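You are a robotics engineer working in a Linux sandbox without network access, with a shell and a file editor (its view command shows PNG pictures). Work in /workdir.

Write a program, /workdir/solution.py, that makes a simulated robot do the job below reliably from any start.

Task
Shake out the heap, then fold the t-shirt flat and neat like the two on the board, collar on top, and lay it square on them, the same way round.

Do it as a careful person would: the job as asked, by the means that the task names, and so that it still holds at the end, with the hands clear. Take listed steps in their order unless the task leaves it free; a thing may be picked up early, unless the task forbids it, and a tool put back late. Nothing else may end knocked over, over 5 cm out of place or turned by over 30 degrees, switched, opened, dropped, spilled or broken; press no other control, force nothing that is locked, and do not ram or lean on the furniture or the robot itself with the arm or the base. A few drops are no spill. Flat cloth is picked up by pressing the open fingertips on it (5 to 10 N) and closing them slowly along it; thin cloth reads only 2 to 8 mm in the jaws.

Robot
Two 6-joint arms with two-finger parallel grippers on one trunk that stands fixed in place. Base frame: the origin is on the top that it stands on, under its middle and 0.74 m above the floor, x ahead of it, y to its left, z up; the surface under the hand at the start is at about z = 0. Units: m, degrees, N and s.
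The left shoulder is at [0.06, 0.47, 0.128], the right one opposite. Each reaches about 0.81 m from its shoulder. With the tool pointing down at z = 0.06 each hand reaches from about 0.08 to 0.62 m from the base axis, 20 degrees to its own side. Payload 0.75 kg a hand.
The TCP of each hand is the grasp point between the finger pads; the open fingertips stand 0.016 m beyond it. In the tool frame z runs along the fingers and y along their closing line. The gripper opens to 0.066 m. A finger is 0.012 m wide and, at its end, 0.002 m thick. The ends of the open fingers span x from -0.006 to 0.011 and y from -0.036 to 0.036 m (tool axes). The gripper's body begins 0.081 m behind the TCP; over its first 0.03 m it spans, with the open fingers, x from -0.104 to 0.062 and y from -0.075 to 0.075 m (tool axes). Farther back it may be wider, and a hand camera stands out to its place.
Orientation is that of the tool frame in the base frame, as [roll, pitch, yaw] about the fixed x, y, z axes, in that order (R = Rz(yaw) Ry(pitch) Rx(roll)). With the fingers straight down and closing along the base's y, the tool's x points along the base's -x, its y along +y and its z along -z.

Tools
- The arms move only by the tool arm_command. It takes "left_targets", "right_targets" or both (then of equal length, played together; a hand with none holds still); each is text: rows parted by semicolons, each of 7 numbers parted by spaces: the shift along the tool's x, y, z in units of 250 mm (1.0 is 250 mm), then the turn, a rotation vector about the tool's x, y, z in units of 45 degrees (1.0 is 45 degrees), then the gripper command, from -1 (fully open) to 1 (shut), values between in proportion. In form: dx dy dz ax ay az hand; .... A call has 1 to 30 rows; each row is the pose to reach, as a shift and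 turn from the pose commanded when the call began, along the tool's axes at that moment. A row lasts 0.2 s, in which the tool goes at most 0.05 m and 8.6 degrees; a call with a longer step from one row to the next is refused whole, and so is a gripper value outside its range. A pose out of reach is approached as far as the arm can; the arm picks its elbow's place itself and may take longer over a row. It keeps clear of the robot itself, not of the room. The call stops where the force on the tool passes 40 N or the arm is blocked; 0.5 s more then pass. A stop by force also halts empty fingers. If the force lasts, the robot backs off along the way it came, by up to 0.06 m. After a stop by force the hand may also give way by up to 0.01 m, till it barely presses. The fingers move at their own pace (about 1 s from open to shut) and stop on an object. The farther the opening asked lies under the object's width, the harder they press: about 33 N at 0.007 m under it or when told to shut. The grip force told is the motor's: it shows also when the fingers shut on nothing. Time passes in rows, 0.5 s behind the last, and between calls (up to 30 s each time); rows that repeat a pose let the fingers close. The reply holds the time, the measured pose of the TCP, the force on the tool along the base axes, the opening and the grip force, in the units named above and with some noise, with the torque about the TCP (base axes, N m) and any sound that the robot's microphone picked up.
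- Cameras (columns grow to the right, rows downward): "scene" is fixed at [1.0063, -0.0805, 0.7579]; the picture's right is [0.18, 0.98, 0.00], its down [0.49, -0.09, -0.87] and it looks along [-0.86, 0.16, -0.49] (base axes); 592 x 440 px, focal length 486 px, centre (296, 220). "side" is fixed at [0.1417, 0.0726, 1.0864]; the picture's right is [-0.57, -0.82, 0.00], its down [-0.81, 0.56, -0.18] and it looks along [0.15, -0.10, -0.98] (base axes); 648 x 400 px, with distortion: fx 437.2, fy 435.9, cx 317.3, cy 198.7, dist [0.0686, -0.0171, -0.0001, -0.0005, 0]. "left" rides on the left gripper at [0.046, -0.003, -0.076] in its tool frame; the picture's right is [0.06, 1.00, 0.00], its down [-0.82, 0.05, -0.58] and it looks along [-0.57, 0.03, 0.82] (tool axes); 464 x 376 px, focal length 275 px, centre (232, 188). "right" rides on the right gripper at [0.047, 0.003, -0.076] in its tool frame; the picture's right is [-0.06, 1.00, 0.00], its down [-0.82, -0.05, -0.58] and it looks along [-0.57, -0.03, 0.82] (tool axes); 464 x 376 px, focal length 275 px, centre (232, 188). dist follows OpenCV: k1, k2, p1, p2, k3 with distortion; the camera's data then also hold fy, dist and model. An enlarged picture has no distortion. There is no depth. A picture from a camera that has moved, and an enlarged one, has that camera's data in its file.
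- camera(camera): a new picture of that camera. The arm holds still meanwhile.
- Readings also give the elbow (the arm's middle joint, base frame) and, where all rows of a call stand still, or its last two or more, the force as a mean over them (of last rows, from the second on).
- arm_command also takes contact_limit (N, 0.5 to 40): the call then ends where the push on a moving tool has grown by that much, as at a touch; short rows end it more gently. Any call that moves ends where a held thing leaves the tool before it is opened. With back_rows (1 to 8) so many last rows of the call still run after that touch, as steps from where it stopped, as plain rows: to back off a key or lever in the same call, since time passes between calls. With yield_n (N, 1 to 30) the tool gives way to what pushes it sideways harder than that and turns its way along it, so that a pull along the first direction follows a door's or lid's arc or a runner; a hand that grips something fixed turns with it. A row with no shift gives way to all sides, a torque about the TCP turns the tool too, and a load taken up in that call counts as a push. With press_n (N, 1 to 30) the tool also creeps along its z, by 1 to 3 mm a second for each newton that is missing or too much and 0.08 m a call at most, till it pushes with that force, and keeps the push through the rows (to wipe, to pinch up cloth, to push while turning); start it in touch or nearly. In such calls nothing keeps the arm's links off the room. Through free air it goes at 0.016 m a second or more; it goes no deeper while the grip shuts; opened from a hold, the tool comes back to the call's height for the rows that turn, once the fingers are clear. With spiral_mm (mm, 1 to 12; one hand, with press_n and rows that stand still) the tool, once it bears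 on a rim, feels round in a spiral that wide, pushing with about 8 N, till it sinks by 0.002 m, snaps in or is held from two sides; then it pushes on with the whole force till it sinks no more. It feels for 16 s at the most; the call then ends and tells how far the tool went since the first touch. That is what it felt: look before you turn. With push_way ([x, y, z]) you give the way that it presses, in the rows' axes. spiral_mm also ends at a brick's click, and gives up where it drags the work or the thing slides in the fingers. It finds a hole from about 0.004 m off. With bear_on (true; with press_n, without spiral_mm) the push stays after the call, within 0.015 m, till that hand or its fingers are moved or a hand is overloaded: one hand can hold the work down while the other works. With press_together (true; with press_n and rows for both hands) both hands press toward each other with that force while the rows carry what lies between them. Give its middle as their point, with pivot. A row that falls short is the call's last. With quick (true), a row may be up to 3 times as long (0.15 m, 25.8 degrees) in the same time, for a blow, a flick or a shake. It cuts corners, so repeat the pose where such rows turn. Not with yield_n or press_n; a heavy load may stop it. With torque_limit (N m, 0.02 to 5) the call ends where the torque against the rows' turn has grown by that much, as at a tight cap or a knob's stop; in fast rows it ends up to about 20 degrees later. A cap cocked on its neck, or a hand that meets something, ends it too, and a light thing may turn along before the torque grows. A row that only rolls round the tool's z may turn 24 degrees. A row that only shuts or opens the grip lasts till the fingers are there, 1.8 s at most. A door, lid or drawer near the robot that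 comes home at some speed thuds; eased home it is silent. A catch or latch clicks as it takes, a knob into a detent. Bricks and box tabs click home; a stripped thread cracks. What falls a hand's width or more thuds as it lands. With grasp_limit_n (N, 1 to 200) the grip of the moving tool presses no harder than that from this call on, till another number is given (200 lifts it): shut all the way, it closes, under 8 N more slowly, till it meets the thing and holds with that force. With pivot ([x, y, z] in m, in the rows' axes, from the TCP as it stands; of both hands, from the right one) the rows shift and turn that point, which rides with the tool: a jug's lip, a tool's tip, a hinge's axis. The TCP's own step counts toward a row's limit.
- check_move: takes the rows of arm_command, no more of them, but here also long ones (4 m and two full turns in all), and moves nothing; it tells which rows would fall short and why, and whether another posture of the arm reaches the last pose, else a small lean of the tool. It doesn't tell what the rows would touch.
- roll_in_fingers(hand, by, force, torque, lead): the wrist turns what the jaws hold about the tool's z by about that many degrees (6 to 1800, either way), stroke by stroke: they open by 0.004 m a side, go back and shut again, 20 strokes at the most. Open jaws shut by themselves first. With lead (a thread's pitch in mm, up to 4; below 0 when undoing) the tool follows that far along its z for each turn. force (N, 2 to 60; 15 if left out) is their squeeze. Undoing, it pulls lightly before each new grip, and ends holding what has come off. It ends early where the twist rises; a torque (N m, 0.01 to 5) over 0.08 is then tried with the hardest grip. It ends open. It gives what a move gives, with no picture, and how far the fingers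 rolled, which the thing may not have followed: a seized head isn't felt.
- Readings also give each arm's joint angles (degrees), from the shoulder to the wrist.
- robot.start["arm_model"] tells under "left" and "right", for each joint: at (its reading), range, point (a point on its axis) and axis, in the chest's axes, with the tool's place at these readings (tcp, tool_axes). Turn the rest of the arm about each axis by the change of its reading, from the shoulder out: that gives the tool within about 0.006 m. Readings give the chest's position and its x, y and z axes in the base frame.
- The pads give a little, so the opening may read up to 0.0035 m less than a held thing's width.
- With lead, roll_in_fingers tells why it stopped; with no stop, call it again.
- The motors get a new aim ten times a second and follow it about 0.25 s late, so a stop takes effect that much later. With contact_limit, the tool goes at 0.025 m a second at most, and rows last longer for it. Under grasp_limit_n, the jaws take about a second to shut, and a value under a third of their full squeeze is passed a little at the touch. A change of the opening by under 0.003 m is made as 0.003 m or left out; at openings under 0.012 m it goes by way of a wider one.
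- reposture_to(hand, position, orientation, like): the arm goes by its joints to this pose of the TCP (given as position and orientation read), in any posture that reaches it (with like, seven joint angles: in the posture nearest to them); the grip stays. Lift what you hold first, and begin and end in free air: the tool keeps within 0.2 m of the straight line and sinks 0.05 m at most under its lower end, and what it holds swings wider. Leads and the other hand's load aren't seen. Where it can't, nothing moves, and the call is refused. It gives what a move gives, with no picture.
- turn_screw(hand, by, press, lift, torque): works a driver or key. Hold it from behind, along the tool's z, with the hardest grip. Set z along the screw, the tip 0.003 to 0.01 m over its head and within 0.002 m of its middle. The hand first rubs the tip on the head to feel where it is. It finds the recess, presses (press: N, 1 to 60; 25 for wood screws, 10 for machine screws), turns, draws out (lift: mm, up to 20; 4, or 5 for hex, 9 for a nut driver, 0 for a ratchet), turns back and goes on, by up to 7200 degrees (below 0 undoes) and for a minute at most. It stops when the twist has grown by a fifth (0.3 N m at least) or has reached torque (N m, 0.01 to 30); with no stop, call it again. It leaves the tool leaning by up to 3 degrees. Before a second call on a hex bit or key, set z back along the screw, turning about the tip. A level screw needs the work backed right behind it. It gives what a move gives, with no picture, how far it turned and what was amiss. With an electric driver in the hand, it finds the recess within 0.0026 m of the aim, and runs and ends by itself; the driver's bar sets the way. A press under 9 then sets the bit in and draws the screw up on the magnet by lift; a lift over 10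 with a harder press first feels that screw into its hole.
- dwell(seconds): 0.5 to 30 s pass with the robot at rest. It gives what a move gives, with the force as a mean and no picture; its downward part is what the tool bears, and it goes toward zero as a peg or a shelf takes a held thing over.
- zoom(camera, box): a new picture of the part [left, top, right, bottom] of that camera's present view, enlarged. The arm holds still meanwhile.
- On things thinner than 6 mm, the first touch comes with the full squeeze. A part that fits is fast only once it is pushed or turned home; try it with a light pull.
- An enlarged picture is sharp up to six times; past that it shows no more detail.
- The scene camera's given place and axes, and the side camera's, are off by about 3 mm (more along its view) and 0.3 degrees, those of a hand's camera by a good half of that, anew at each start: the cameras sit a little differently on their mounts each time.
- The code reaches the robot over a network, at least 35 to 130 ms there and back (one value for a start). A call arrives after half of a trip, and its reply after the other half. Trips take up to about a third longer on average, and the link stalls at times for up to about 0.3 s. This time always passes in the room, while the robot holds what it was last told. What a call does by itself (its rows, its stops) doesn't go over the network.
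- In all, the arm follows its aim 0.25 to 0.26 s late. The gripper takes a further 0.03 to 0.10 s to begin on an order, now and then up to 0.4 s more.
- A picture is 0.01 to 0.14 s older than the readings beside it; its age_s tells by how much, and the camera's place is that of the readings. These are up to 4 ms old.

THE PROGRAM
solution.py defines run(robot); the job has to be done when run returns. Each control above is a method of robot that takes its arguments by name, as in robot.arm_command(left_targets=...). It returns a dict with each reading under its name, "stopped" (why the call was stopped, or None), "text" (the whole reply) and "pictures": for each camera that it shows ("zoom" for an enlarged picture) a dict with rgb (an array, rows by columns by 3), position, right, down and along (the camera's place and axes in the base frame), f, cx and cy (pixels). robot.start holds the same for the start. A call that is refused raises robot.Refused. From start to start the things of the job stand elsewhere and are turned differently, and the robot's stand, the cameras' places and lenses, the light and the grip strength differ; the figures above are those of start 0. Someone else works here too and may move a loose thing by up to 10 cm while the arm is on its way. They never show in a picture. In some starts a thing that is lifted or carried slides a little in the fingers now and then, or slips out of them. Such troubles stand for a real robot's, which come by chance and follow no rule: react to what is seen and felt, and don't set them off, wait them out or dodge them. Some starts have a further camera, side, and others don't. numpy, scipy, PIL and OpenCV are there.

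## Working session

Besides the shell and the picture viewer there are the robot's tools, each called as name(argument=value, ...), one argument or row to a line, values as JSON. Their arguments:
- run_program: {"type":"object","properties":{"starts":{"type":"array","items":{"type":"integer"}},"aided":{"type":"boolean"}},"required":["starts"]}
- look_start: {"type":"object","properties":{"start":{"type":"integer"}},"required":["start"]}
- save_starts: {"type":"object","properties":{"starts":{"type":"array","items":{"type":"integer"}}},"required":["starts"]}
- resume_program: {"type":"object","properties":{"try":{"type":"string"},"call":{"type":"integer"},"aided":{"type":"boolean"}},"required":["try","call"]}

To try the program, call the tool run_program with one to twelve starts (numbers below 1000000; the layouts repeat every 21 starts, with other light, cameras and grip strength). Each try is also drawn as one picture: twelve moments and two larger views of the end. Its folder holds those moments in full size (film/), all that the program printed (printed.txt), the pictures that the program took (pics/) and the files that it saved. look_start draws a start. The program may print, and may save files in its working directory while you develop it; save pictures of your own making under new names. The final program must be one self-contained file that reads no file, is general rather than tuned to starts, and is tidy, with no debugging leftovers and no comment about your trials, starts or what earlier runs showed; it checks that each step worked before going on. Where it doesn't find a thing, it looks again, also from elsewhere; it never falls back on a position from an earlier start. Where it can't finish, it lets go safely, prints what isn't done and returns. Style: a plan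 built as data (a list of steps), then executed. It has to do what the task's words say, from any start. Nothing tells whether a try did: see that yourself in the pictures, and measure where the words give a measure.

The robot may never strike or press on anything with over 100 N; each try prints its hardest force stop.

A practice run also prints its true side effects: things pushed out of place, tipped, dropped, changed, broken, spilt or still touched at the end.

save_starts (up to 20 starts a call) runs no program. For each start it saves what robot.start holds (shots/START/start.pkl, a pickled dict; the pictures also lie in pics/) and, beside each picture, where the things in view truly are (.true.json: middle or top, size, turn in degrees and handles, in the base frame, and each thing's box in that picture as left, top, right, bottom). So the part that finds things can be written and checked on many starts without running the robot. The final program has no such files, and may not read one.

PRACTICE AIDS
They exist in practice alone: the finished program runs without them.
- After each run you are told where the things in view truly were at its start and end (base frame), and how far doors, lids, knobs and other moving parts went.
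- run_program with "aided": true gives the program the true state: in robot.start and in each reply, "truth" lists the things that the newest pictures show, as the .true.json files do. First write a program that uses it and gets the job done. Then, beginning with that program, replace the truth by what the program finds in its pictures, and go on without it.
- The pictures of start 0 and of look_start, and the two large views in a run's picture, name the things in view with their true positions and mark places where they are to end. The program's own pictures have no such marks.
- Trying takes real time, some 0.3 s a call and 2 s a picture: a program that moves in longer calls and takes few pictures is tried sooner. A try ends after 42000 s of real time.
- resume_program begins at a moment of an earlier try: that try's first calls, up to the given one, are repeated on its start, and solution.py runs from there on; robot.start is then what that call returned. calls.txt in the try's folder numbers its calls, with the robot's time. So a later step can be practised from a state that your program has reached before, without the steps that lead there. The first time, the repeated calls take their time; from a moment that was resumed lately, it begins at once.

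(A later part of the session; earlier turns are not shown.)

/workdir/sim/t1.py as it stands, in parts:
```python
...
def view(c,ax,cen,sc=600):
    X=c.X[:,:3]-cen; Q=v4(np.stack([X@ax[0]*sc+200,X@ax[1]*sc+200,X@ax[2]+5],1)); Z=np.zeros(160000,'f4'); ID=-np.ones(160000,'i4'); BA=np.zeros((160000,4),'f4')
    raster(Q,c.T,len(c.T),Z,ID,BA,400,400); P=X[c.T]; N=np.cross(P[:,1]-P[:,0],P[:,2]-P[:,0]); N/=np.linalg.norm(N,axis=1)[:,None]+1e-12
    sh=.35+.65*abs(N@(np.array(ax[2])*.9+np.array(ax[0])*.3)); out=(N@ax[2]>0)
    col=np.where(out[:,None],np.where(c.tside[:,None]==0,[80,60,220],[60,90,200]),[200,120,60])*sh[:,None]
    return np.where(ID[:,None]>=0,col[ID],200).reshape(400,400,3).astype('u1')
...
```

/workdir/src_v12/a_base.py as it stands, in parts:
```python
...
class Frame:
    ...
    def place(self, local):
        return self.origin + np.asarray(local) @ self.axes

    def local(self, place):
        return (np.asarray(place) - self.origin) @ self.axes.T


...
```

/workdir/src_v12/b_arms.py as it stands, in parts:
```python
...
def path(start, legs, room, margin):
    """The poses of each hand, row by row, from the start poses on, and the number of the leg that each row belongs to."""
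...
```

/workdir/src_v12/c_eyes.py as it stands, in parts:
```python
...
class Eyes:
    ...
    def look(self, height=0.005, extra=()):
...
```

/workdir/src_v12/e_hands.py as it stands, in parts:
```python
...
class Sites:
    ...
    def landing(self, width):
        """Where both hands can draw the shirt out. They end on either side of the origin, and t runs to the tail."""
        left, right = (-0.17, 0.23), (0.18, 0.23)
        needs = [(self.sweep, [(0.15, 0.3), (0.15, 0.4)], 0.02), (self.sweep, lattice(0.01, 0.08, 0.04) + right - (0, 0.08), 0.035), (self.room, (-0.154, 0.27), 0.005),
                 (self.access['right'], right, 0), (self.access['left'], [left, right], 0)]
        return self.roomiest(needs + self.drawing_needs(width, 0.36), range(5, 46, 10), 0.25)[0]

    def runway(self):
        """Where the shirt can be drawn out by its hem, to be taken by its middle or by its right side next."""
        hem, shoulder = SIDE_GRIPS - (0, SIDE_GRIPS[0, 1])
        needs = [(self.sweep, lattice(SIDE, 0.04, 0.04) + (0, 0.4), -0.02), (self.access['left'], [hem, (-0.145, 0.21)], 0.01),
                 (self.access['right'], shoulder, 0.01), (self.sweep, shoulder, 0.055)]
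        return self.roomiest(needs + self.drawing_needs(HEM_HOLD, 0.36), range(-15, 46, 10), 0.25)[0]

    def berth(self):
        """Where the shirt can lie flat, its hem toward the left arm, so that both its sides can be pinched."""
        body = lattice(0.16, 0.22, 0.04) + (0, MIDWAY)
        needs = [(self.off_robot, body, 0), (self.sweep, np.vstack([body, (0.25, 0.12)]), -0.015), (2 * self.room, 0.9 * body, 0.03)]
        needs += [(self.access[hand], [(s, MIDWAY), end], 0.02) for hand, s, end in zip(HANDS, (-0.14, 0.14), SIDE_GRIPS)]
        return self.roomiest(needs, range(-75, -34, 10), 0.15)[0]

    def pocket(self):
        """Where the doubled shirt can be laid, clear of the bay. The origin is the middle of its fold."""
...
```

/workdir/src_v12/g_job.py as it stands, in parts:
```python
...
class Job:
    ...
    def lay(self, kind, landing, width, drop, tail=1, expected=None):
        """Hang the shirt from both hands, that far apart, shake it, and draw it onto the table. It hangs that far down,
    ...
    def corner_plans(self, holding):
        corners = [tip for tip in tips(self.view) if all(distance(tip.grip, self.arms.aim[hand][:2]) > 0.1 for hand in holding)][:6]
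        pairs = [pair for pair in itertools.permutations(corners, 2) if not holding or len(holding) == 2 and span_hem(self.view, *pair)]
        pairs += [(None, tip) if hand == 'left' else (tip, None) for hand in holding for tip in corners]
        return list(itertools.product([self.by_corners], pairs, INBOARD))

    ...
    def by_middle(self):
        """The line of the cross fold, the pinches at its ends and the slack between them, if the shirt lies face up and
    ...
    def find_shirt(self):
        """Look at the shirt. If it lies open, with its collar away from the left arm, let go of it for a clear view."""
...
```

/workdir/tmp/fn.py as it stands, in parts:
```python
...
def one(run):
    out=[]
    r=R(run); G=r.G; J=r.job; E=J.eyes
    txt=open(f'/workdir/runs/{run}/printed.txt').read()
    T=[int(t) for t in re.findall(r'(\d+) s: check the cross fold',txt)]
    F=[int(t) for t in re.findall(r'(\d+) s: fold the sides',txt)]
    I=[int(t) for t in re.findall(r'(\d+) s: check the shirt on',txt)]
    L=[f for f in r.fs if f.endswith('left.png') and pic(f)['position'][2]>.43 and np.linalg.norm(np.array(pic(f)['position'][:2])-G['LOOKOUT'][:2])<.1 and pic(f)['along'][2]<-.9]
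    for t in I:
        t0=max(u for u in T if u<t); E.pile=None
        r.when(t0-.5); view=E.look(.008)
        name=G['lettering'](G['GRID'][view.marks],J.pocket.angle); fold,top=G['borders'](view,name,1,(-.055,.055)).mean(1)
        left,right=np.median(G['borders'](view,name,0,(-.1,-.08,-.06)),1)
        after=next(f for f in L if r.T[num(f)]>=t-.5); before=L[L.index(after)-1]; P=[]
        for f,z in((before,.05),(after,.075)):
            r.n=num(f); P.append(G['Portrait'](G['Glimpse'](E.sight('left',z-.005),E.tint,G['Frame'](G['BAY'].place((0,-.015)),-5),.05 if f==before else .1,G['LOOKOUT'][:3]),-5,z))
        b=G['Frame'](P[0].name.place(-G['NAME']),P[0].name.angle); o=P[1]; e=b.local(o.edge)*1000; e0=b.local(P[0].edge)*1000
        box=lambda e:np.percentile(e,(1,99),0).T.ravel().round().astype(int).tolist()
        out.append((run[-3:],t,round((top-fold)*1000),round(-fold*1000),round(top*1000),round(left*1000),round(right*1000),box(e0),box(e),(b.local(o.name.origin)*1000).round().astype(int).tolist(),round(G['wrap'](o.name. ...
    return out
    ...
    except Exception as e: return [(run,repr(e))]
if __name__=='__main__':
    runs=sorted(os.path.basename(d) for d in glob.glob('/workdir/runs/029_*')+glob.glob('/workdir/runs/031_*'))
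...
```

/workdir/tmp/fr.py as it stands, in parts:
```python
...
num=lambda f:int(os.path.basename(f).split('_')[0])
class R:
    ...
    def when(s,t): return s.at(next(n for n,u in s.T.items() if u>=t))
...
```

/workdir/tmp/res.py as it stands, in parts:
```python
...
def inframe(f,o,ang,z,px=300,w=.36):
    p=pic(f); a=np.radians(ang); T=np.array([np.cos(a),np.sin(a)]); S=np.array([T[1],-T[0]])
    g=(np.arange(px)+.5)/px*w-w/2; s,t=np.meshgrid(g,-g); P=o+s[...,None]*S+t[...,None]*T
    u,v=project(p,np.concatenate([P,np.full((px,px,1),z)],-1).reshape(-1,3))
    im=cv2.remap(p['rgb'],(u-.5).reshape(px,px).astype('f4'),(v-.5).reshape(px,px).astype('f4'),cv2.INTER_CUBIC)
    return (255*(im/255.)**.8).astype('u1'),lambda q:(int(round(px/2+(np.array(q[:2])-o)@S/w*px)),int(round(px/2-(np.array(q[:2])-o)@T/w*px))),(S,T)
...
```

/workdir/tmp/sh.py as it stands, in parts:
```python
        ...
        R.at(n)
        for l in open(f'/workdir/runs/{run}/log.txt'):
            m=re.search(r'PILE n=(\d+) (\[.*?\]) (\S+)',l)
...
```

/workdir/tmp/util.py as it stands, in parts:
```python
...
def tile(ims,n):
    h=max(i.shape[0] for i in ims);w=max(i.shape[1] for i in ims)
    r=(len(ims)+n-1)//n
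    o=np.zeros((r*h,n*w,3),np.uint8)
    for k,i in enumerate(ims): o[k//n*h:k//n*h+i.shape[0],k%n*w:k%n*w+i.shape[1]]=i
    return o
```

View /workdir/tmp/o2.png

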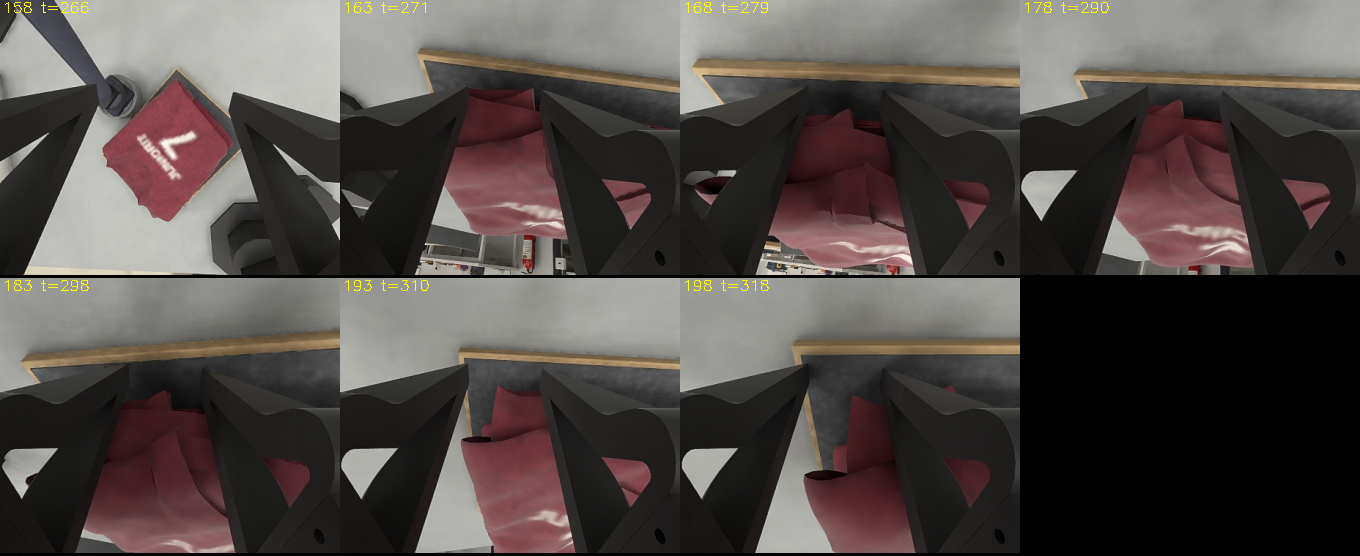

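```bash
cd /workdir; cat src/e_hands.py
```

```text
TRAIL, RUN_UP = 0.48, 0.27  # it takes that far to trail the shirt, and to lay the doubled shirt down
PARK = {'left': pose((0.31, 0.52, 0.28), opening=JAWS), 'right': pose((0.27, -0.48, 0.28), opening=JAWS)}
OVERLOOK = pose((0.16, -0.3, 0.4), tilt=20, roll=-90, opening=JAWS)  # the right hand's camera looks down on the middle of the table


def stop(places, speed=0.25, turn=0, point=(0, 0)):
    """A place for each hand on a route. The jaws turn by turn, and the fingers point that many degrees aside."""
    return dict(places=places, speed=speed, turn=turn, point=np.asarray(point))


def line_turn(before, after):
    """How far the line between the hands turns."""
    return wrap(bearing(np.subtract(after['left'][:2], after['right'][:2])) - bearing(np.subtract(before['left'][:2], before['right'][:2])))


def abreast(frame, width, t, z):
    """Places for the two hands side by side in a frame, each at its own t and z if two are given."""
    return dict(zip(HANDS, raised(frame.place(np.column_stack([(-width / 2, width / 2), np.broadcast_to(t, 2)])), z)))


def lengthwise(frame, s, ts, z):
    """Places for the two hands one behind the other in a frame, each at its own t."""
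    return {hand: raised(frame.place((s, t)), z) for hand, t in zip(HANDS, ts)}


def standing(hand, place, ways, leans, opening):
    """Poses at a place for jaws that close along each of the ways, with the fingers pointing that many degrees to its left."""
    closing = raised(heading(ways), 0)
    fingers = Rotation.from_rotvec(closing * np.asarray(leans)[:, None], degrees=True).apply((0, 0, -1))
    return poses_from(hand, place, np.stack([np.cross(closing, fingers), closing, fingers], -1), opening)


class Hands:
    """Pinches, carries and lets go of cloth, in poses that keep clear of the robot and the room."""

    def __init__(self, arms, eyes):
        self.arms, self.eyes = arms, eyes

    def holding(self):
        return [hand for hand in HANDS if self.arms.holds(hand)]

    def check(self, hands):
        if not all(self.arms.holds(hand) for hand in hands):
            raise Slip('the cloth slipped out')

    def cheapest(self, options):
        """Of each hand's poses with their costs, the cheapest with room to spare, and the cost."""
        short = {}
        for hand, (poses, costs) in options.items():
            gap = clearance(hand, poses, self.arms.room)
            costs = costs + 60 * np.maximum(0.025 - gap, 0) + 1000 * (gap < 0)
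            best = np.argsort(costs)[:24]
            short[hand] = poses[best], costs[best]
        picks = np.array(list(itertools.product(*(range(len(costs)) for _, costs in short.values()))))
        poses = {hand: short[hand][0][picks[:, i]] for i, hand in enumerate(short)}
        total = sum(short[hand][1][picks[:, i]] for i, hand in enumerate(short))
        if len(short) == 2:
            gap = gap_between(poses)
            total = total + 60 * np.maximum(0.04 - gap, 0) + 1000 * (gap < 0.012)
        if total.min() >= 1000:
            raise Trouble('there is no room for the hands')
        return {hand: poses[hand][total.argmin()] for hand in poses}, total.min()

    def pinches(self, targets, ends=None, turn=0, leeway=90, surface=0.0, kept=(), flips=(0, 180), opening=PINCH):
        """Poses that pinch at each hand's (place, way of closing) and can go on, turning, to its end; and their cost."""
        options = {hand: (self.arms.aim[hand][None], np.zeros(1)) for hand in kept}
        for hand, (place, way) in targets.items():
            twist, lean, flip = np.array(list(itertools.product(range(-leeway, leeway + 1, 15), range(-45, 46, 9), flips))).T
            poses = standing(hand, raised(place[:2], surface + 0.004), bearing(way) + twist + flip, lean, opening)
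            later = poses[:, ROLL] - turn + (wrap(azimuth(hand, ends[hand]) - azimuth(hand, place)) if ends else 0)
            options[hand] = poses, abs(twist) / 35 + abs(lean) / 25 + (poses[:, ROLL] / 130) ** 2 + (later / 130) ** 4
        poses, cost = self.cheapest(options)
        return {hand: poses[hand] for hand in targets}, cost

    def pinch(self, poses, view):
        """Press the open fingertips on the cloth and shut them, once it is sure that the cloth still lies as in the view."""
        high, low = ({hand: changed(p, z=p[Z] + height) for hand, p in poses.items()} for height in (0.15, 0.035))
        self.arms.move(*self.release(poses), leg(high, 0.7, swing=True), leg(low, 0.4))
        if view and not self.holding() and self.eyes.has_moved(view):
            raise Miss('the shirt was moved')
        down = {hand: changed(p, xy=2 * p[:2] - self.arms.measured(hand)[:2], z=p[Z] + 0.006) for hand, p in poses.items()}
        shut = {hand: changed(p, opening=0) for hand, p in down.items()}
        with contextlib.suppress(Trouble):
            self.arms.move(leg(down, 0.1), leg(down, 0.1, rows=4), leg(shut, 0.1), press_n=7)
        if set(poses) - set(self.holding()):
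            raise Miss('a pinch caught no cloth')

    def route(self, stops, start=None):
        """Legs through the stops, and their cost. The jaws of two hands turn with the line between them."""
        last, legs, total = dict(start or self.arms.aim), [], 0
        twisted = dict.fromkeys(HANDS, 0)
        for places, speed, turn, point in (s.values() for s in stops):
            shares, twists = (0, 0.5, 1) if point.any() else (0,), (0, -20, 20, -45, 45, -80, 80, -120, 120)
            tilt, share, twist = np.array(list(itertools.product(range(-48, 121, 3), shares, twists))).T
            options, rolls = {}, {}
            for hand, place in places.items():
                lean, forward = Frame((0, 0), azimuth(hand, place)).local(point)
                rolls[hand] = last[hand][ROLL] - twisted[hand] + wrap(azimuth(hand, place) - azimuth(hand, last[hand])) - turn
                poses = changed(np.tile(pose(place), (len(tilt), 1)), tilt=tilt, lean=lean * share, roll=rolls[hand] + twist)
                costs = abs(twist) / 30 + abs(tilt - last[hand][TILT]) / 90 + abs(lean) * (1 - share) / 35
                options[hand] = poses, costs + abs(tilt - forward - max(200 * place[Z] - 40, 0)) / 35
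            poses, cost = self.cheapest(options)
            twisted.update({hand: poses[hand][ROLL] - rolls[hand] for hand in poses})
            legs.append(leg(poses, speed))
            last.update(poses)
            total += cost
        return legs, total

    def carry(self, stops, exact=False):
        """Carry the cloth through the stops. To end exactly, halt short of the last and make up for how far the arms are off."""
        legs, _ = self.route(stops)
        if exact:
            before, last = [self.arms.aim, *(stretch['poses'] for stretch in legs)][-2:]
            legs[-1] = dict(legs[-1], poses={hand: p + (before[hand] - p) * 0.03 / distance(before[hand][:3], p[:3]) for hand, p in last.items()})
            self.arms.move(*legs)
            taut = unit(self.arms.aim['left'][:3] - self.arms.aim['right'][:3]) * (len(last) == 2)
            for hand, p in last.items():
                off = self.arms.aim[hand][:3] - self.arms.measured(hand)[:3]
                p[:3] += off - (off @ taut) * taut
            legs = [leg(last, 0.1)]
        self.arms.move(*legs)
        self.check(stops[0]['places'])

    def hoist(self, places):
        """Lift the cloth, let it hang from the places, and shake it."""
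        now = {hand: self.arms.aim[hand][:3] for hand in places}
        turn = line_turn(now, places) if len(places) == 2 else 0
        clear = {hand: raised(p[:2], max(p[Z], 0.16)) for hand, p in now.items()}
        half = {hand: (clear[hand] + places[hand]) / 2 for hand in places}
        for hand, place in half.items():
            place[:2] += heading(azimuth(hand, place)) * max(0.23 - distance(place[:2], SHOULDER[hand][:2]), 0)
        legs, _ = self.route([stop(clear, 0.35), stop(half, 0.5, turn / 2), stop(places, 0.5, turn / 2)])
        up = legs[-1]['poses']
        down = {hand: changed(p, z=p[Z] - 0.12) for hand, p in up.items()}
        self.arms.move(*legs, *[leg(down, 0.7), leg(up, 0.7)] * 2)
        self.check(places)

    def release(self, hands):
        """Legs that open the jaws and rise out of the cloth."""
        here = {hand: changed(self.arms.aim[hand], opening=max(self.arms.aim[hand][OPENING], PINCH)) for hand in hands}
        legs = [leg(here)] if any(self.arms.aim[hand][OPENING] == 0 for hand in hands) else []
        if any(p[Z] < 0.15 for p in here.values()):
            back = {hand: p - pose(0.035 * tool_axes(hand, p[None])[0, :, 2] - (0, 0, 0.005)) for hand, p in here.items()}
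            legs += [leg(back, 0.2), leg({hand: changed(p, z=max(p[Z], 0.17)) for hand, p in back.items()}, 0.6)]
        return legs

    def park(self, hands=HANDS):
        """Let go and get out of the cameras' way."""
        if any(distance(self.arms.aim[hand][:3], PARK[hand][:3]) > 0.01 for hand in hands):
            self.arms.move(*self.release(hands), leg({hand: PARK[hand] for hand in hands}, 0.7, swing=True))


class Sites:
    """Finds the places on the table that leave the most room for each piece of work."""

    def __init__(self, eyes):
        self.room, self.sweep = eyes.room, eyes.sweep
        self.off_robot = 4 * np.min([distance(GRID, 0) - MAST_FOOT, *(distance(GRID, foot[:2]) - 0.08 for foot in SHOULDER.values())], 0)
        self.access = {hand: self.access_map(hand) for hand in HANDS}
        self.reach = {hand: 0.75 - distance(GRID, SHOULDER[hand][:2]) for hand in HANDS}
        self.middle = GRID.reshape(-1, 2)[np.min([self.room, *self.access.values()], 0).argmax()]

    def access_map(self, hand):
        """How deep each place lies in the part of the table where the hand can pinch."""
        places = raised(GRID[3::6, 3::6].reshape(-1, 2), 0.005)
        good = np.zeros(len(places), bool)
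        for tilt, roll in ((0, 0), (0, 90), (20, 0), (40, 0)):
            good |= clearance(hand, np.hstack([places, np.tile((tilt, 0, roll, 0), (len(places), 1))]), []) > 0
        return np.minimum(2 * depth_in(np.kron(good.reshape(CELLS // 6, -1), np.ones((6, 6))) > 0), self.room - 0.015)

    def roomiest(self, needs, angles, reach):
        """The frame that best meets needs of (map, local places, least depth), and the margin that is left."""
        def rate(place):
            margins = [lookup(field, place(points)).min(1) - least for field, points, least in needs]
            return -0.01 * np.log(np.exp(np.divide(margins, -0.01).clip(-50, 50)).sum(0))

        frame, _ = best_frame(rate, self.middle, angles, reach, 0.025)
        return best_frame(rate, frame.origin, frame.angle + np.arange(-6, 7, 3), 0.02, 0.005)

    @functools.cache
    def lane(self, hand):
        """Where one hand can trail the shirt along the table. It ends at the origin, and t runs to the tail."""
        tail = lattice(0.06, 0.09, 0.045) + (0, TRAIL - 0.02)
        return self.roomiest([(self.room, np.vstack([tail, lattice(0.05, 0.1, 0.05) + (0, 0.18)]), 0), (self.room, (0, 0), 0.03),
                              (self.access[hand], (0, 0), 0), (self.reach[hand], (0, TRAIL), 0.02),
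                              (self.access[other(hand)], tail, 0)], range(-70, 1, 10) if hand == 'left' else range(40, 111, 10), 0.4)[0]

    def drawing_needs(self, width, run):
        """What it takes for both hands, that far apart, to draw the shirt that far to the origin."""
        needs = [(self.off_robot, lattice(width / 2, 0.1, 0.02) + (0, 0.1), 0), (self.sweep, lattice(0.16, 0.15, 0.05) + (0, 0.2), -0.025)]
        for hand, s in zip(HANDS, (-width / 2, width / 2)):
            needs += [(self.access[hand], (s, 0), 0), (self.room, (s, 0), 0), (self.reach[hand], (s, run), 0.02),
                      (-3 * self.reach[hand], lattice(0.01, 0.15, 0.05) + (s, 0.2), -3 * 0.62)]
        return needs

    @functools.cache
    def landing(self, width):
        """Where both hands can draw the shirt out. They end on either side of the origin, and t runs to the tail."""
        left, right = (-0.17, 0.23), (0.18, 0.23)
        needs = [(self.sweep, [(0.15, 0.3), (0.15, 0.4)], 0.02), (self.sweep, lattice(0.01, 0.08, 0.04) + right - (0, 0.08), 0.035), (self.room, (-0.154, 0.27), 0.005),
                 (self.access['right'], right, 0), (self.access['left'], [left, right], 0)]
        return self.roomiest(needs + self.drawing_needs(width, 0.36), range(5, 46, 10), 0.25)[0]

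    def runway(self):
        """Where the shirt can be drawn out by its hem, to be taken by its middle or by its right side next."""
        hem, shoulder = SIDE_GRIPS - (0, SIDE_GRIPS[0, 1])
        needs = [(self.sweep, lattice(SIDE, 0.04, 0.04) + (0, 0.4), -0.02), (self.access['left'], [hem, (-0.145, 0.21)], 0.01),
                 (self.access['right'], shoulder, 0.01), (self.sweep, shoulder, 0.055)]
        return self.roomiest(needs + self.drawing_needs(HEM_HOLD, 0.36), range(-15, 46, 10), 0.25)[0]

    def berth(self):
        """Where the shirt can lie flat, its hem toward the left arm, so that both its sides can be pinched."""
        body = lattice(0.16, 0.22, 0.04) + (0, MIDWAY)
        needs = [(self.off_robot, body, 0), (self.sweep, np.vstack([body, (0.25, 0.12)]), -0.015), (2 * self.room, 0.9 * body, 0.03)]
        needs += [(self.access[hand], [(s, MIDWAY), end], 0.02) for hand, s, end in zip(HANDS, (-0.14, 0.14), SIDE_GRIPS)]
        return self.roomiest(needs, range(-75, -34, 10), 0.15)[0]

    def pocket(self):
        """Where the doubled shirt can be laid, clear of the bay. The origin is the middle of its fold."""
        off_bay = depth_in(~painted(corners(BAY, BOARD)))
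        piece = np.vstack([lattice(SIDE, 0.1, 0.04) + (0, 0.1), (0.26, 0.15)])
        needs = [(off_bay, piece, 0.015), (self.off_robot, piece, 0), (self.sweep, np.vstack([piece, lattice(0.12, 0.01, 0.04) + (0, RUN_UP)]), -0.01),
                 (self.room, [(-0.09, 0), (-0.09, 0.16), (-0.04, FOLDED[1])], 0), (self.reach['left'], (-0.145, RUN_UP), 0.08),
                 (-self.reach['left'], (-0.145, 0), -0.52), (self.access['right'], (0.145, 0), 0)]
        needs += [(self.access[hand], (SIDE_FOLD, t), 0.02) for hand, t in zip(HANDS, FOLD_GRIPS)]
        return self.roomiest(needs, range(-50, -9, 10), 0.25)[0]
```

```bash
cd /workdir/tmp; cat fq.py | head -30; awk '$2>1440 && $2<1475' ../runs/031_start334/calls.txt | cut -c1-100 | tail -22; echo; awk '$2>236 && $2<256' ../runs/031_start325/calls.txt | cut -c1-100; ls ../runs/031_start334
```

```text
"""fq.py RUN_startS t0:t1 ..: top views (side over scene) of every look in these spans, final builds; skips looks < GAP s apart"""
from fr import *
r=R(sys.argv[1]); px=int(os.environ.get('PX',160)); ims=[]; GAP=float(os.environ.get('GAP',1.5))
for a in sys.argv[2:]:
    t0,t1=map(float,a.split(':')); last=-9
    for f in r.fs:
        t=r.T[num(f)]
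        if f.endswith('scene.png') and t0<=t<=t1 and t-last>GAP:
            last=t; c=np.array(eval(os.environ.get('C','(.21,.13)'))); w=float(os.environ.get('W',.72)); im=inframe(f,c,0,.005,px,w)[0]; g=f.replace(f'{num(f):03d}_scene',f'{num(f)-1:03d}_side')
            if os.path.exists(g): i2=inframe(g,c,0,.005,px,w)[0]; k=cv2.erode((i2.max(2)>0).astype('u1'),np.ones((3,3)))>0; im[k]=i2[k]
            im=im.copy(); cv2.putText(im,f'{t:.0f}',(2,12),0,.45,(255,255,0),1); ims.append(im)
cv2.imwrite('o.png',tile(ims,int(os.environ.get('N',8)))[...,::-1]); print(len(ims))
793 1441.7 s arm_command
794 1441.8 s camera
795 1442.0 s camera
796 1445.1 s arm_command
797 1445.2 s camera
798 1445.4 s camera
799 1452.3 s arm_command
800 1455.8 s arm_command
801 1459.1 s arm_command
802 1459.2 s camera
803 1459.3 s camera
804 1462.9 s arm_command
805 1463.0 s camera
806 1463.2 s camera
807 1466.7 s arm_command
808 1466.8 s camera
809 1467.0 s camera
810 1470.1 s arm_command
811 1473.5 s arm_command
812 1473.6 s camera
813 1473.7 s camera

103 238.0 s arm_command
104 242.1 s arm_command
105 242.3 s camera
106 242.4 s camera
107 245.5 s arm_command
108 245.6 s camera
109 245.8 s camera
110 249.7 s arm_command
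111 249.8 s camera
112 250.0 s camera
113 253.2 s arm_command
calls.txt
film
film.png
pics
printed.txt
solution.py
```

```bash
cd /workdir/tmp; PX=165 python fq.py 031_start334 1378:1660; cp o.png o2.png; PX=165 python fq.py 031_start325 39:256; python - <<'EOF'
import cv2,numpy as np
a,b=cv2.imread('o2.png'),cv2.imread('o.png'); w=max(a.shape[1],b.shape[1])
cv2.imwrite('o.png',np.vstack([cv2.copyMakeBorder(x,0,6,0,w-x.shape[1],0) for x in (a,b)]))
EOF
```

```text
28
20
```

View /workdir/tmp/o.png

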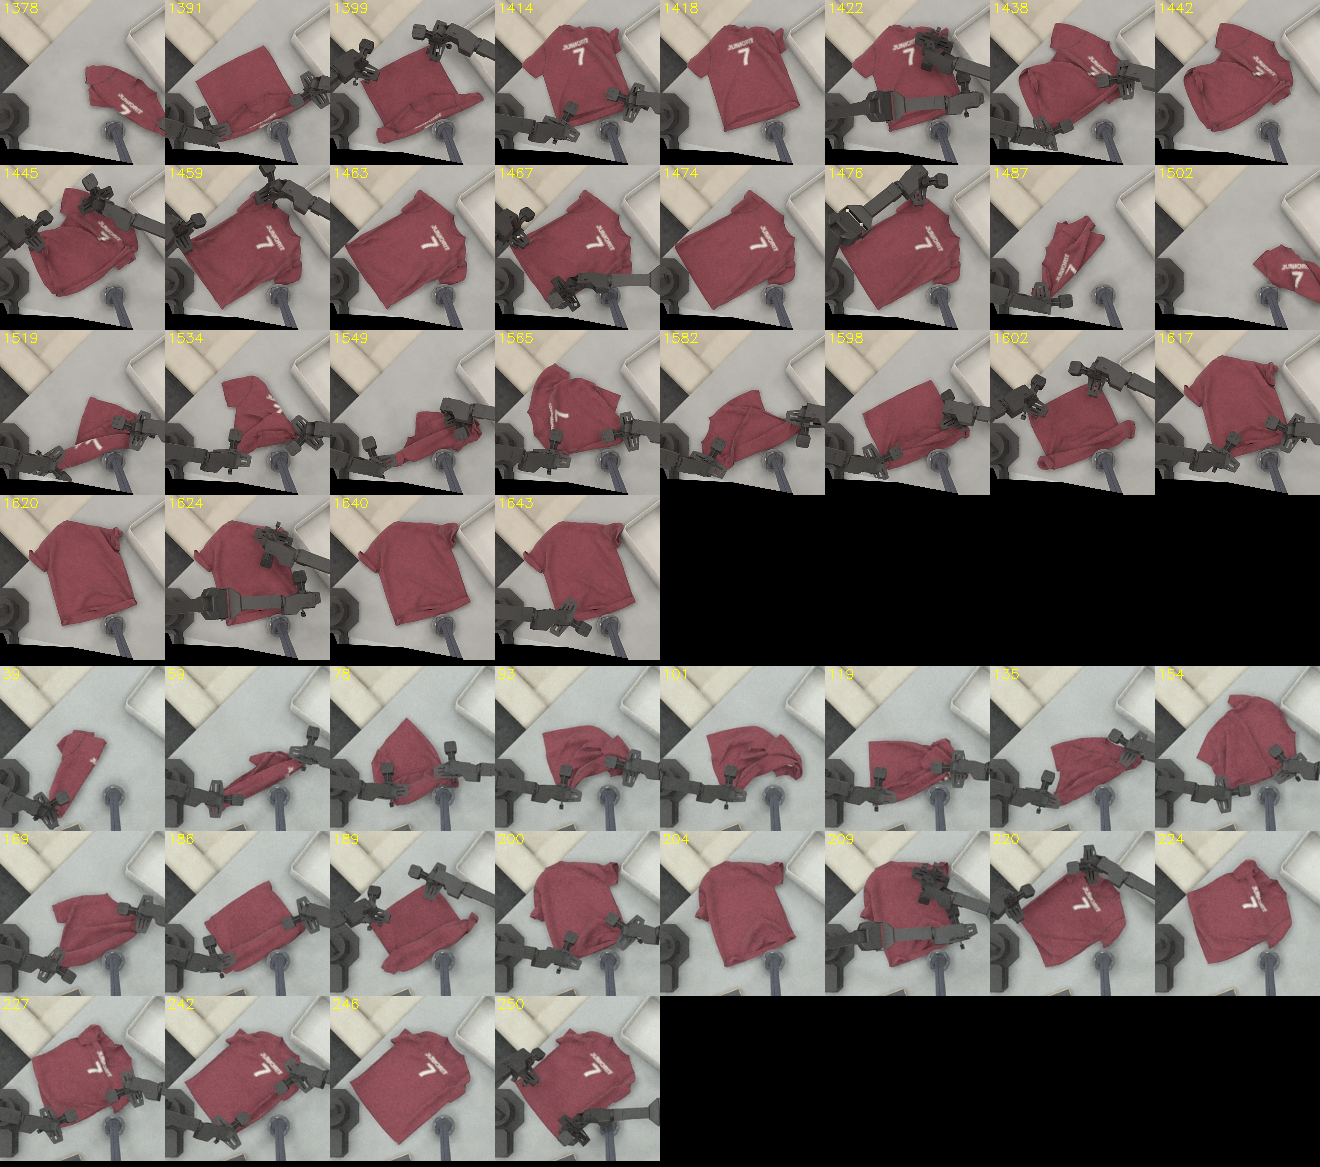

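```bash
cd /workdir/tmp; cat > fp.py <<'EOF'
from fr import *
import traceback
np.set_printoptions(precision=3,suppress=True,linewidth=160)
for run,t,laid in (('031_start334',1462.5,['blind','hem','right','left']),('031_start325',245,['blind']*7+['hem','left','right']),('031_start334',1619.5,['blind']*6+['hem'])):
    r=R(run); G=r.G; J=r.when(t); J.eyes.pile=None; J.laid=laid
    tail=-1 if laid[-1]=='left' else 1
    if laid[-1]=='hem': landing=J.runway; J.expected=G['Frame'](J.runway.place((0,-G['SIDE_GRIPS'][0,1])),J.runway.angle)
    else: landing=G['Frame'](J.berth.place((0.14*tail,G['SIDE_GRIPS'][:,1].mean())),J.berth.angle+90); J.expected=J.berth
    J.unseen=landing.local(G['GRID'])[...,1]*tail<.02
    J.hands.holding=lambda:[]; J.arms.holds=lambda h:False
    J.find_shirt(); print(run,t,'open',bool(J.shirt))
    try: J.by_middle(); print('middle ok')
    except G['Trouble'] as e: print(' middle:',e)
    sides=list(G['itertools'].product([J.by_side],(-1,1),G['INBOARD'])) if J.shirt else []
    made=[]
    for pl,*a in sides+J.corner_plans([]):
        try: made.append(pl(*a))
        except G['Trouble'] as e:
            if pl==J.by_side: print('  side',a,e)
    made.sort(key=lambda p:p[0])
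    for c,poses,how in made[:6]:
        J.arms.aim={h:G['changed'](poses.get(h,G['PARK'][h]),opening=0) for h in G['HANDS']}
        log=[]; oc=J.hands.cheapest
        def ch(options):
            log.append({h:o[0][0][:3] for h,o in options.items()}); return oc(options)
        J.hands.cheapest=ch; mv=[]
        def move(*legs,**k):
            rows,_=G['path'](J.arms.aim,legs,J.arms.room,.012); mv.append((round(min(G['clearance'](h,rows[h],J.arms.room).min() for h in G['HANDS']),3),round(G['gap_between'](rows).min(),3)))
            J.arms.aim={h:rows[h][-1] for h in G['HANDS']}
        J.arms.move=move; J.hands.check=lambda h:0; keep=(list(J.laid),J.unseen,J.expected)
        try: J.lay(*how); res='ok'
        except G['Trouble'] as e: res=f'{e} at stop {len(log)} {log[-1] if log else ""}'
        J.laid,J.unseen,J.expected=keep; J.hands.cheapest=oc
        print(f'  {c:.2f}',how[0],round(how[2],3),{h:p[[0,1,3,4,5]] for h,p in poses.items()},res,mv)
        J.arms.aim={h:p.copy() for h,p in G['PARK'].items()}
EOF
python fp.py 2>&1 | cut -c1-330
```

```text
031_start334 1462.5 open True
 middle: a side of the shirt is folded in
  -2.89 hem 0.297 {'left': array([  0.215,   0.404, -17.473,  -4.391,  13.67 ]), 'right': array([ -0.038,   0.239,  41.599, -18.992, -20.131])} ok [(np.float64(0.002), np.float64(0.161)), (np.float64(0.018), np.float64(0.145))]
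  -2.59 hem 0.257 {'left': array([  0.215,   0.404, -17.473,  -4.391,  13.67 ]), 'right': array([ -0.004,   0.261,  43.977, -10.702, -10.894])} ok [(np.float64(0.003), np.float64(0.144)), (np.float64(0.015), np.float64(0.123))]
  -1.86 right 0.378 {'left': array([ -0.035,   0.24 ,   0.   ,   0.   , -54.443]), 'right': array([  0.168,  -0.085,  -6.096,   6.634, -47.247])} ok [(np.float64(0.02), np.float64(0.152)), (np.float64(0.02), np.float64(0.164))]
  -1.64 right 0.388 {'left': array([ -0.035,   0.24 ,   0.   ,   0.   , -54.443]), 'right': array([  0.205,  -0.085, -11.154,  14.218, -51.242])} ok [(np.float64(0.022), np.float64(0.161)), (np.float64(0.021), np.float64(0.175))]
  -1.42 right 0.398 {'left': array([ -0.035,   0.24 ,   0.   ,   0.   , -54.443]), 'right': array([  0.258,  -0.07 , -14.998,  22.716, -55.249])} ok [(np.float64(0.019), np.float64(0.18)), (np.float64(0.017), np.float64(0.19))]
  -1.02 blind 0.43 {'left': array([ -0.038,   0.239,   0.   ,   0.   , -13.208]), 'right': array([  0.44 ,   0.096,  31.783, -17.875, -26.353])} ok [(np.float64(0.013), np.float64(0.269)), (np.float64(0.006), np.float64(0.233))]
031_start325 245 open True
 middle: the shirt does not lie open and face up
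  -2.85 hem 0.297 {'left': array([  0.187,   0.381, -26.68 ,  -4.303,   8.492]), 'right': array([ -0.058,   0.19 ,  39.715, -23.185, -25.359])} there is no room for the hands at stop 1 {'left': array([0.187, 0.381, 0.16 ]), 'right': array([-0.058,  0.19 ,  0.16 ])} []
  -2.56 hem 0.257 {'left': array([  0.187,   0.381, -26.68 ,  -4.303,   8.492]), 'right': array([ -0.027,   0.215,  42.89 , -15.176, -15.738])} ok [(np.float64(0.009), np.float64(0.139)), (np.float64(0.017), np.float64(0.109))]
  -2.33 left 0.378 {'left': array([ 0.215,  0.345, -8.834, -1.728, 10.982]), 'right': array([  0.398,   0.083,  20.911, -17.478, -38.169])} ok [(np.float64(0.01), np.float64(0.152)), (np.float64(0.013), np.float64(0.173))]
  -2.25 hem 0.217 {'left': array([  0.187,   0.381, -26.68 ,  -4.303,   8.492]), 'right': array([ 0.004,  0.24 , 44.609, -6.667, -6.713])} ok [(np.float64(0.01), np.float64(0.124)), (np.float64(0.006), np.float64(0.125))]
  -2.11 left 0.388 {'left': array([ 0.215,  0.345, -8.834, -1.728, 10.982]), 'right': array([ 0.398,  0.052, 25.047, 38.693, 53.221])} ok [(np.float64(0.024), np.float64(0.113)), (np.float64(0.012), np.float64(0.179))]
  -1.94 left 0.398 {'left': array([ 0.215,  0.345, -8.834, -1.728, 10.982]), 'right': array([ 0.385,  0.017,  4.397, 17.472, 75.634])} ok [(np.float64(0.012), np.float64(0.159)), (np.float64(0.006), np.float64(0.181))]
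031_start334 1619.5 open True
 middle: the shirt does not lie open and face up
  side [-1, 0] those places are not on the free table
  side [-1, 0.04] those places are not on the free table
  side [-1, 0.08] the edge of the shirt is not there
  -4.25 left 0.378 {'left': array([  0.098,  -0.08 ,   1.278,   8.909, -98.199]), 'right': array([   0.405,    0.01 ,    8.809,   25.625, -109.714])} ok [(np.float64(0.002), np.float64(0.019)), (np.float64(0.018), np.float64(0.177))]
  -4.13 left 0.388 {'left': array([  0.098,  -0.08 ,   1.278,   8.909, -98.199]), 'right': array([ 0.418,  0.057, 17.507,  4.249, 13.219])} ok [(np.float64(0.014), np.float64(0.088)), (np.float64(0.012), np.float64(0.196))]
  -3.93 left 0.398 {'left': array([  0.098,  -0.08 ,   1.278,   8.909, -98.199]), 'right': array([ 0.422,  0.095, 32.096, 17.259, 25.317])} ok [(np.float64(0.02), np.float64(0.046)), (np.float64(0.015), np.float64(0.187))]
  -2.17 hem 0.297 {'left': array([ 0.018,  0.203,  0.   ,  0.   , 19.421]), 'right': array([ 0.102, -0.089,  0.   ,  0.   , 89.435])} ok [(np.float64(0.021), np.float64(0.157)), (np.float64(0.018), np.float64(0.151))]
  -1.82 hem 0.257 {'left': array([ 0.018,  0.203,  0.   ,  0.   , 19.421]), 'right': array([  0.09 ,  -0.051,  11.766, -34.271, -69.7  ])} ok [(np.float64(0.022), np.float64(0.117)), (np.float64(0.016), np.float64(0.138))]
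  -1.47 hem 0.217 {'left': array([ 0.018,  0.203,  0.   ,  0.   , 19.421]), 'right': array([  0.078,  -0.013,   9.195, -25.497, -69.391])} ok [(np.float64(0.012), np.float64(0.044)), (np.float64(0.004), np.float64(0.116))]
```

```bash
cd /workdir/tmp; cat > fs2.py <<'EOF'
from fr import *
import re
run=sys.argv[1]; r=R(run); G=r.G; J=r.job; E=J.eyes; ims=[]; px=260
txt=open(f'/workdir/runs/{run}/printed.txt').read()
A=[int(t) for t in re.findall(r'(\d+) s: fold the shirt across',txt)]
for t in [int(t) for t in re.findall(r'(\d+) s: check the cross fold',txt)]:
    for u,h in((max(a for a in A if a<t),.005),(t,.008)):
        r.when(u-.5); view=E.look(h); name=G['lettering'](G['GRID'][view.marks],J.pocket.angle if h>.006 else J.berth.angle)
        lines=np.arange(-0.05, 0.111, 0.01); skew=np.degrees(np.polyfit(lines,G['borders'](view,name,1,lines)[0],1)[0])
        b=G['borders'](view,name,1,(-.08,.08) if h<.006 else (-.055,.055))
        print(u,'flat ' if h<.006 else 'piece',(b*1000).round().tolist(),'skew',round(skew))
        f=r.last; c=name.place((0,-.08 if h<.006 else 0)); im=inframe(f,c,name.angle,.005,px,.56)[0]; g=f.replace(f'{num(f):03d}_scene',f'{num(f)-1:03d}_side')
        if os.path.exists(g): i2=inframe(g,c,name.angle,.005,px,.56)[0]; k=cv2.erode((i2.max(2)>0).astype('u1'),np.ones((3,3)))>0; im[k]=i2[k]
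        im=im.copy(); cv2.putText(im,f'{u:.0f}',(2,12),0,.45,(255,255,0),1); ims.append(im)
cv2.imwrite('o.png',tile(ims,int(os.environ.get('N',4)))[...,::-1])
EOF
python fs2.py 029_start178; cp o.png o2.png; python fs2.py 031_start334;  python - <<'EOF'
import cv2,numpy as np
a,b=cv2.imread('o2.png'),cv2.imread('o.png'); w=max(a.shape[1],b.shape[1])
cv2.imwrite('o.png',np.vstack([cv2.copyMakeBorder(x,0,6,0,w-x.shape[1],0) for x in (a,b)]))
EOF
```

```text
444 flat  [[-300.0, -300.0], [98.0, 99.0]] skew 0
466 piece [[-143.0, -159.0], [119.0, 113.0]] skew -9
1135 flat  [[-300.0, -300.0], [99.0, 100.0]] skew 0
1156 piece [[-141.0, -153.0], [116.0, 115.0]] skew -6
1408 flat  [[-300.0, -300.0], [102.0, 91.0]] skew 0
1429 piece [[-146.0, -160.0], [120.0, 111.0]] skew -6
1651 flat  [[-300.0, -300.0], [94.0, 93.0]] skew 0
1672 piece [[-153.0, -164.0], [119.0, 111.0]] skew -4
205 flat  [[-300.0, -300.0], [82.0, 103.0]] skew 0
224 piece [[-153.0, -155.0], [104.0, 104.0]] skew 0
699 flat  [[-300.0, -300.0], [93.0, 91.0]] skew 0
718 piece [[-152.0, -152.0], [115.0, 107.0]] skew 0
1114 flat  [[-163.0, -224.0], [155.0, 174.0]] skew 4
1134 piece [[-122.0, -124.0], [120.0, 117.0]] skew -1
```

View /workdir/tmp/o.png

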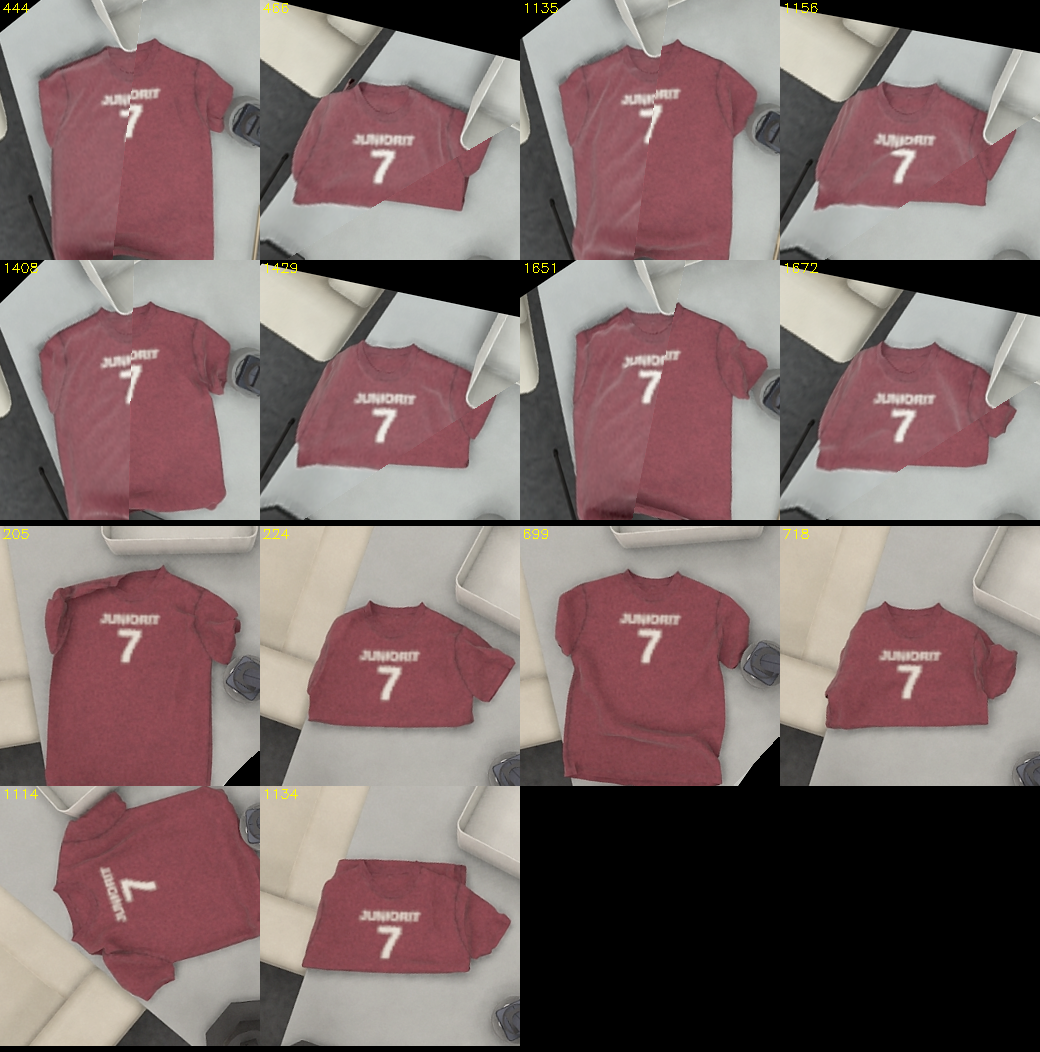

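```bash
cd /workdir/tmp; cat > ft.py <<'EOF'
from fr import *
import re
from multiprocessing import Pool
def one(run):
    out=[]; r=R(run); G=r.G; J=r.job; E=J.eyes; F=G['Frame']
    txt=open(f'/workdir/runs/{run}/printed.txt').read()
    if os.path.exists(f'/workdir/runs/{run}/log.txt'): txt+=open(f'/workdir/runs/{run}/log.txt').read()
    A=sorted(set(int(t) for t in re.findall(r'(\d+) s: fold the shirt across',txt)))
    for t in sorted(set(int(t) for t in re.findall(r'(\d+) s: check the cross fold',txt))):
      try:
        r.when(max(a for a in A if a<t)-.5); view=E.look(.005); marks=G['GRID'][view.marks]
        name=G['lettering'](marks,G['bearing'](marks.mean(0)-view.middle)); foot=np.percentile(name.local(marks)[:,1],2)
        mid=F(name.place((0,foot-G['FOOT'])),name.angle); hem,top=G['borders'](view,mid,1,(-.08,.08))
        r.when(t-.5); view=E.look(.008); nm=G['lettering'](G['GRID'][view.marks],J.pocket.angle); fold,tp=G['borders'](view,nm,1,(-.055,.055)).mean(1)
        sh=G['borders'](view,nm,1,(-.12,.12))[1]
        out.append((run,t,*(np.r_[foot,hem,top,np.mean([hem,top])-.002,-fold,tp,tp-fold,sh]*1000).round().astype(int).tolist()))
      except Exception as e: print(run,t,repr(e))
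    return out
def safe(run):
    try: return one(run)
    except Exception as e: print(run,repr(e)); return []
if __name__=='__main__':
    runs=sorted(os.path.basename(d) for k in('026','027','028','029','031') for d in glob.glob(f'/workdir/runs/{k}_*'))
    with Pool(6) as p: res=sum(p.map(safe,runs),[])
    import pickle; pickle.dump(res,open('ft.pkl','wb'))
    print('run t foot hemL hemR topL topR raw | ntf ntt len shL shR')
    for x in sorted(res,key=lambda x:x[7]): print(x[0][1:3]+x[0][9:],*x[1:8],'|',*x[8:])
EOF
python ft.py 2>&1 | tail -100
```

```text
/workdir/tmp/ft.py:12: RuntimeWarning: Mean of empty slice.
  name=G['lettering'](marks,G['bearing'](marks.mean(0)-view.middle)); foot=np.percentile(name.local(marks)[:,1],2)
numpy/_core/_methods.py:136: RuntimeWarning: invalid value encountered in divide
  ret = um.true_divide(
numpy/_core/fromnumeric.py:3860: RuntimeWarning: Mean of empty slice.
  return _methods._mean(a, axis=axis, dtype=dtype,
numpy/_core/_methods.py:144: RuntimeWarning: invalid value encountered in scalar divide
  ret = ret.dtype.type(ret / rcount)
numpy/_core/_methods.py:222: RuntimeWarning: Degrees of freedom <= 0 for slice
  ret = _var(a, axis=axis, dtype=dtype, out=out, ddof=ddof,
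numpy/_core/_methods.py:180: RuntimeWarning: invalid value encountered in divide
  arrmean = um.true_divide(arrmean, div, out=arrmean,
numpy/_core/_methods.py:214: RuntimeWarning: invalid value encountered in scalar divide
  ret = ret.dtype.type(ret / rcount)
027_start127 424 IndexError('index -1 is out of bounds for axis 0 with size 0')
run t foot hemL hemR topL topR raw | ntf ntt len shL shR
28149 164 -93 -246 -245 163 213 -31 | 160 88 249 56 79
31316 726 -83 -251 -256 207 197 -28 | 138 102 241 85 75
26108 416 -14 -232 -103 108 128 -27 | 29 299 328 268 293
27126 173 -81 -250 -253 209 197 -26 | 136 100 236 95 83
28164 336 -89 -242 -238 210 172 -26 | 145 103 248 46 79
26112 187 -89 -234 -243 173 213 -25 | 141 112 253 63 89
28148 146 -89 -251 -257 204 212 -25 | 135 112 248 99 101
26116 217 -84 -233 -252 202 195 -24 | 124 128 253 108 108
26125 165 -80 -240 -249 203 199 -24 | 139 100 240 59 77
29178 1672 -88 -275 -243 215 214 -24 | 158 115 274 68 86
27127 328 -61 -213 -167 124 172 -23 | 300 84 384 28 31
29182 192 -88 -246 -252 207 212 -22 | 145 106 251 82 84
29178 1156 -90 -275 -241 222 222 -20 | 147 116 263 86 86
31334 224 -89 -245 -251 204 225 -19 | 154 104 258 73 85
27144 280 -85 -230 -217 183 199 -18 | 135 107 243 71 83
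29178 466 -90 -267 -242 222 223 -18 | 151 116 267 93 81
31316 345 -86 -245 -243 219 205 -18 | 132 110 242 107 81
27129 169 -89 -244 -252 222 217 -16 | 139 117 256 92 83
27145 199 -87 -245 -248 214 223 -16 | 151 100 251 76 83
28166 213 -90 -221 -227 186 207 -16 | 137 112 250 55 94
29171 122 -89 -214 -222 188 190 -16 | 133 110 243 97 105
29179 221 -90 -243 -246 215 219 -16 | 141 112 253 51 91
31336 106 -83 -222 -220 209 176 -16 | 140 112 252 83 78
29178 1429 -87 -267 -221 222 212 -15 | 153 116 269 77 85
28159 144 -89 -217 -221 193 197 -14 | 130 115 245 23 99
31327 170 -90 -244 -231 215 211 -14 | 128 117 246 80 121
31334 718 -89 -230 -247 215 213 -14 | 152 111 263 61 76
27127 239 -92 -212 -216 181 201 -13 | 300 88 388 31 39
27127 155 -90 -213 -218 183 209 -12 | 134 118 252 107 102
28151 123 -88 -225 -222 210 197 -12 | 122 136 258 130 74
26108 108 -89 -214 -223 195 206 -11 | 128 118 246 110 107
28167 142 -90 -225 -239 205 221 -11 | 137 112 249 52 87
27140 114 -87 -219 -223 209 201 -10 | 130 117 247 107 118
29175 122 -87 -218 -222 204 202 -10 | 125 119 244 58 118
26115 128 -88 -215 -222 202 205 -9 | 136 105 241 65 79
26119 111 -89 -216 -221 211 199 -9 | 135 104 239 86 112
26122 265 -90 -218 -217 205 203 -9 | 132 110 243 64 83
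28160 109 -88 -217 -221 207 203 -9 | 126 121 247 112 129
29186 124 -89 -210 -212 190 207 -8 | 134 112 246 -35 106
31331 144 -89 -220 -221 215 203 -8 | 133 113 247 75 108
29173 126 -80 -210 -227 206 218 -5 | 137 105 242 58 94
29174 106 -87 -216 -234 218 221 -5 | 142 118 260 84 92
27132 134 -88 -212 -214 210 208 -4 | 122 129 251 122 119
27143 336 -88 -198 -213 200 203 -4 | 127 120 247 70 114
31319 143 -81 -214 -221 211 216 -4 | 127 116 243 117 88
31332 116 -89 -215 -215 213 210 -4 | 127 123 250 83 118
31328 100 -96 -210 -215 213 208 -3 | 125 137 262 133 128
31323 260 -92 -221 -208 219 208 -2 | 135 128 263 118 126
26111 114 -88 -214 -214 221 211 -1 | 144 112 256 46 86
28156 216 -88 -236 -200 218 221 -1 | 126 121 248 72 116
28164 736 -58 -261 63 75 127 -1 | 267 85 353 64 74
26113 179 -88 -208 -187 196 207 0 | 134 115 249 88 85
26109 162 -89 -232 -196 217 221 1 | 122 111 234 117 84
29168 187 -90 -214 -217 225 227 3 | 125 117 242 91 105
31324 127 -89 -210 -208 217 221 3 | 125 115 240 87 115
28157 181 -90 -231 -211 227 240 4 | 154 104 259 49 89
29170 117 -84 -186 -196 208 203 5 | 128 117 245 113 109
31325 498 -88 -201 -197 214 210 5 | 132 106 238 58 89
28157 550 -63 -89 -102 155 79 9 | 300 84 384 74 48
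31334 1134 -88 -210 -188 224 220 10 | 123 119 242 85 113
31335 175 -89 -208 -189 222 221 10 | 118 132 250 29 124
26105 149 -90 -195 -197 226 219 11 | 121 119 240 94 123
28152 138 -90 -193 -209 226 227 11 | 124 118 242 74 104
29183 128 -87 -198 -189 217 221 11 | 125 114 239 112 105
26118 103 -88 -207 -189 229 221 12 | 141 109 251 84 81
27131 155 -86 -189 -189 234 219 17 | 135 117 253 89 93
28149 509 -64 -8 -146 154 100 23 | 65 229 295 205 249
28157 428 -70 1 -108 202 93 45 | 25 287 313 215 299
```

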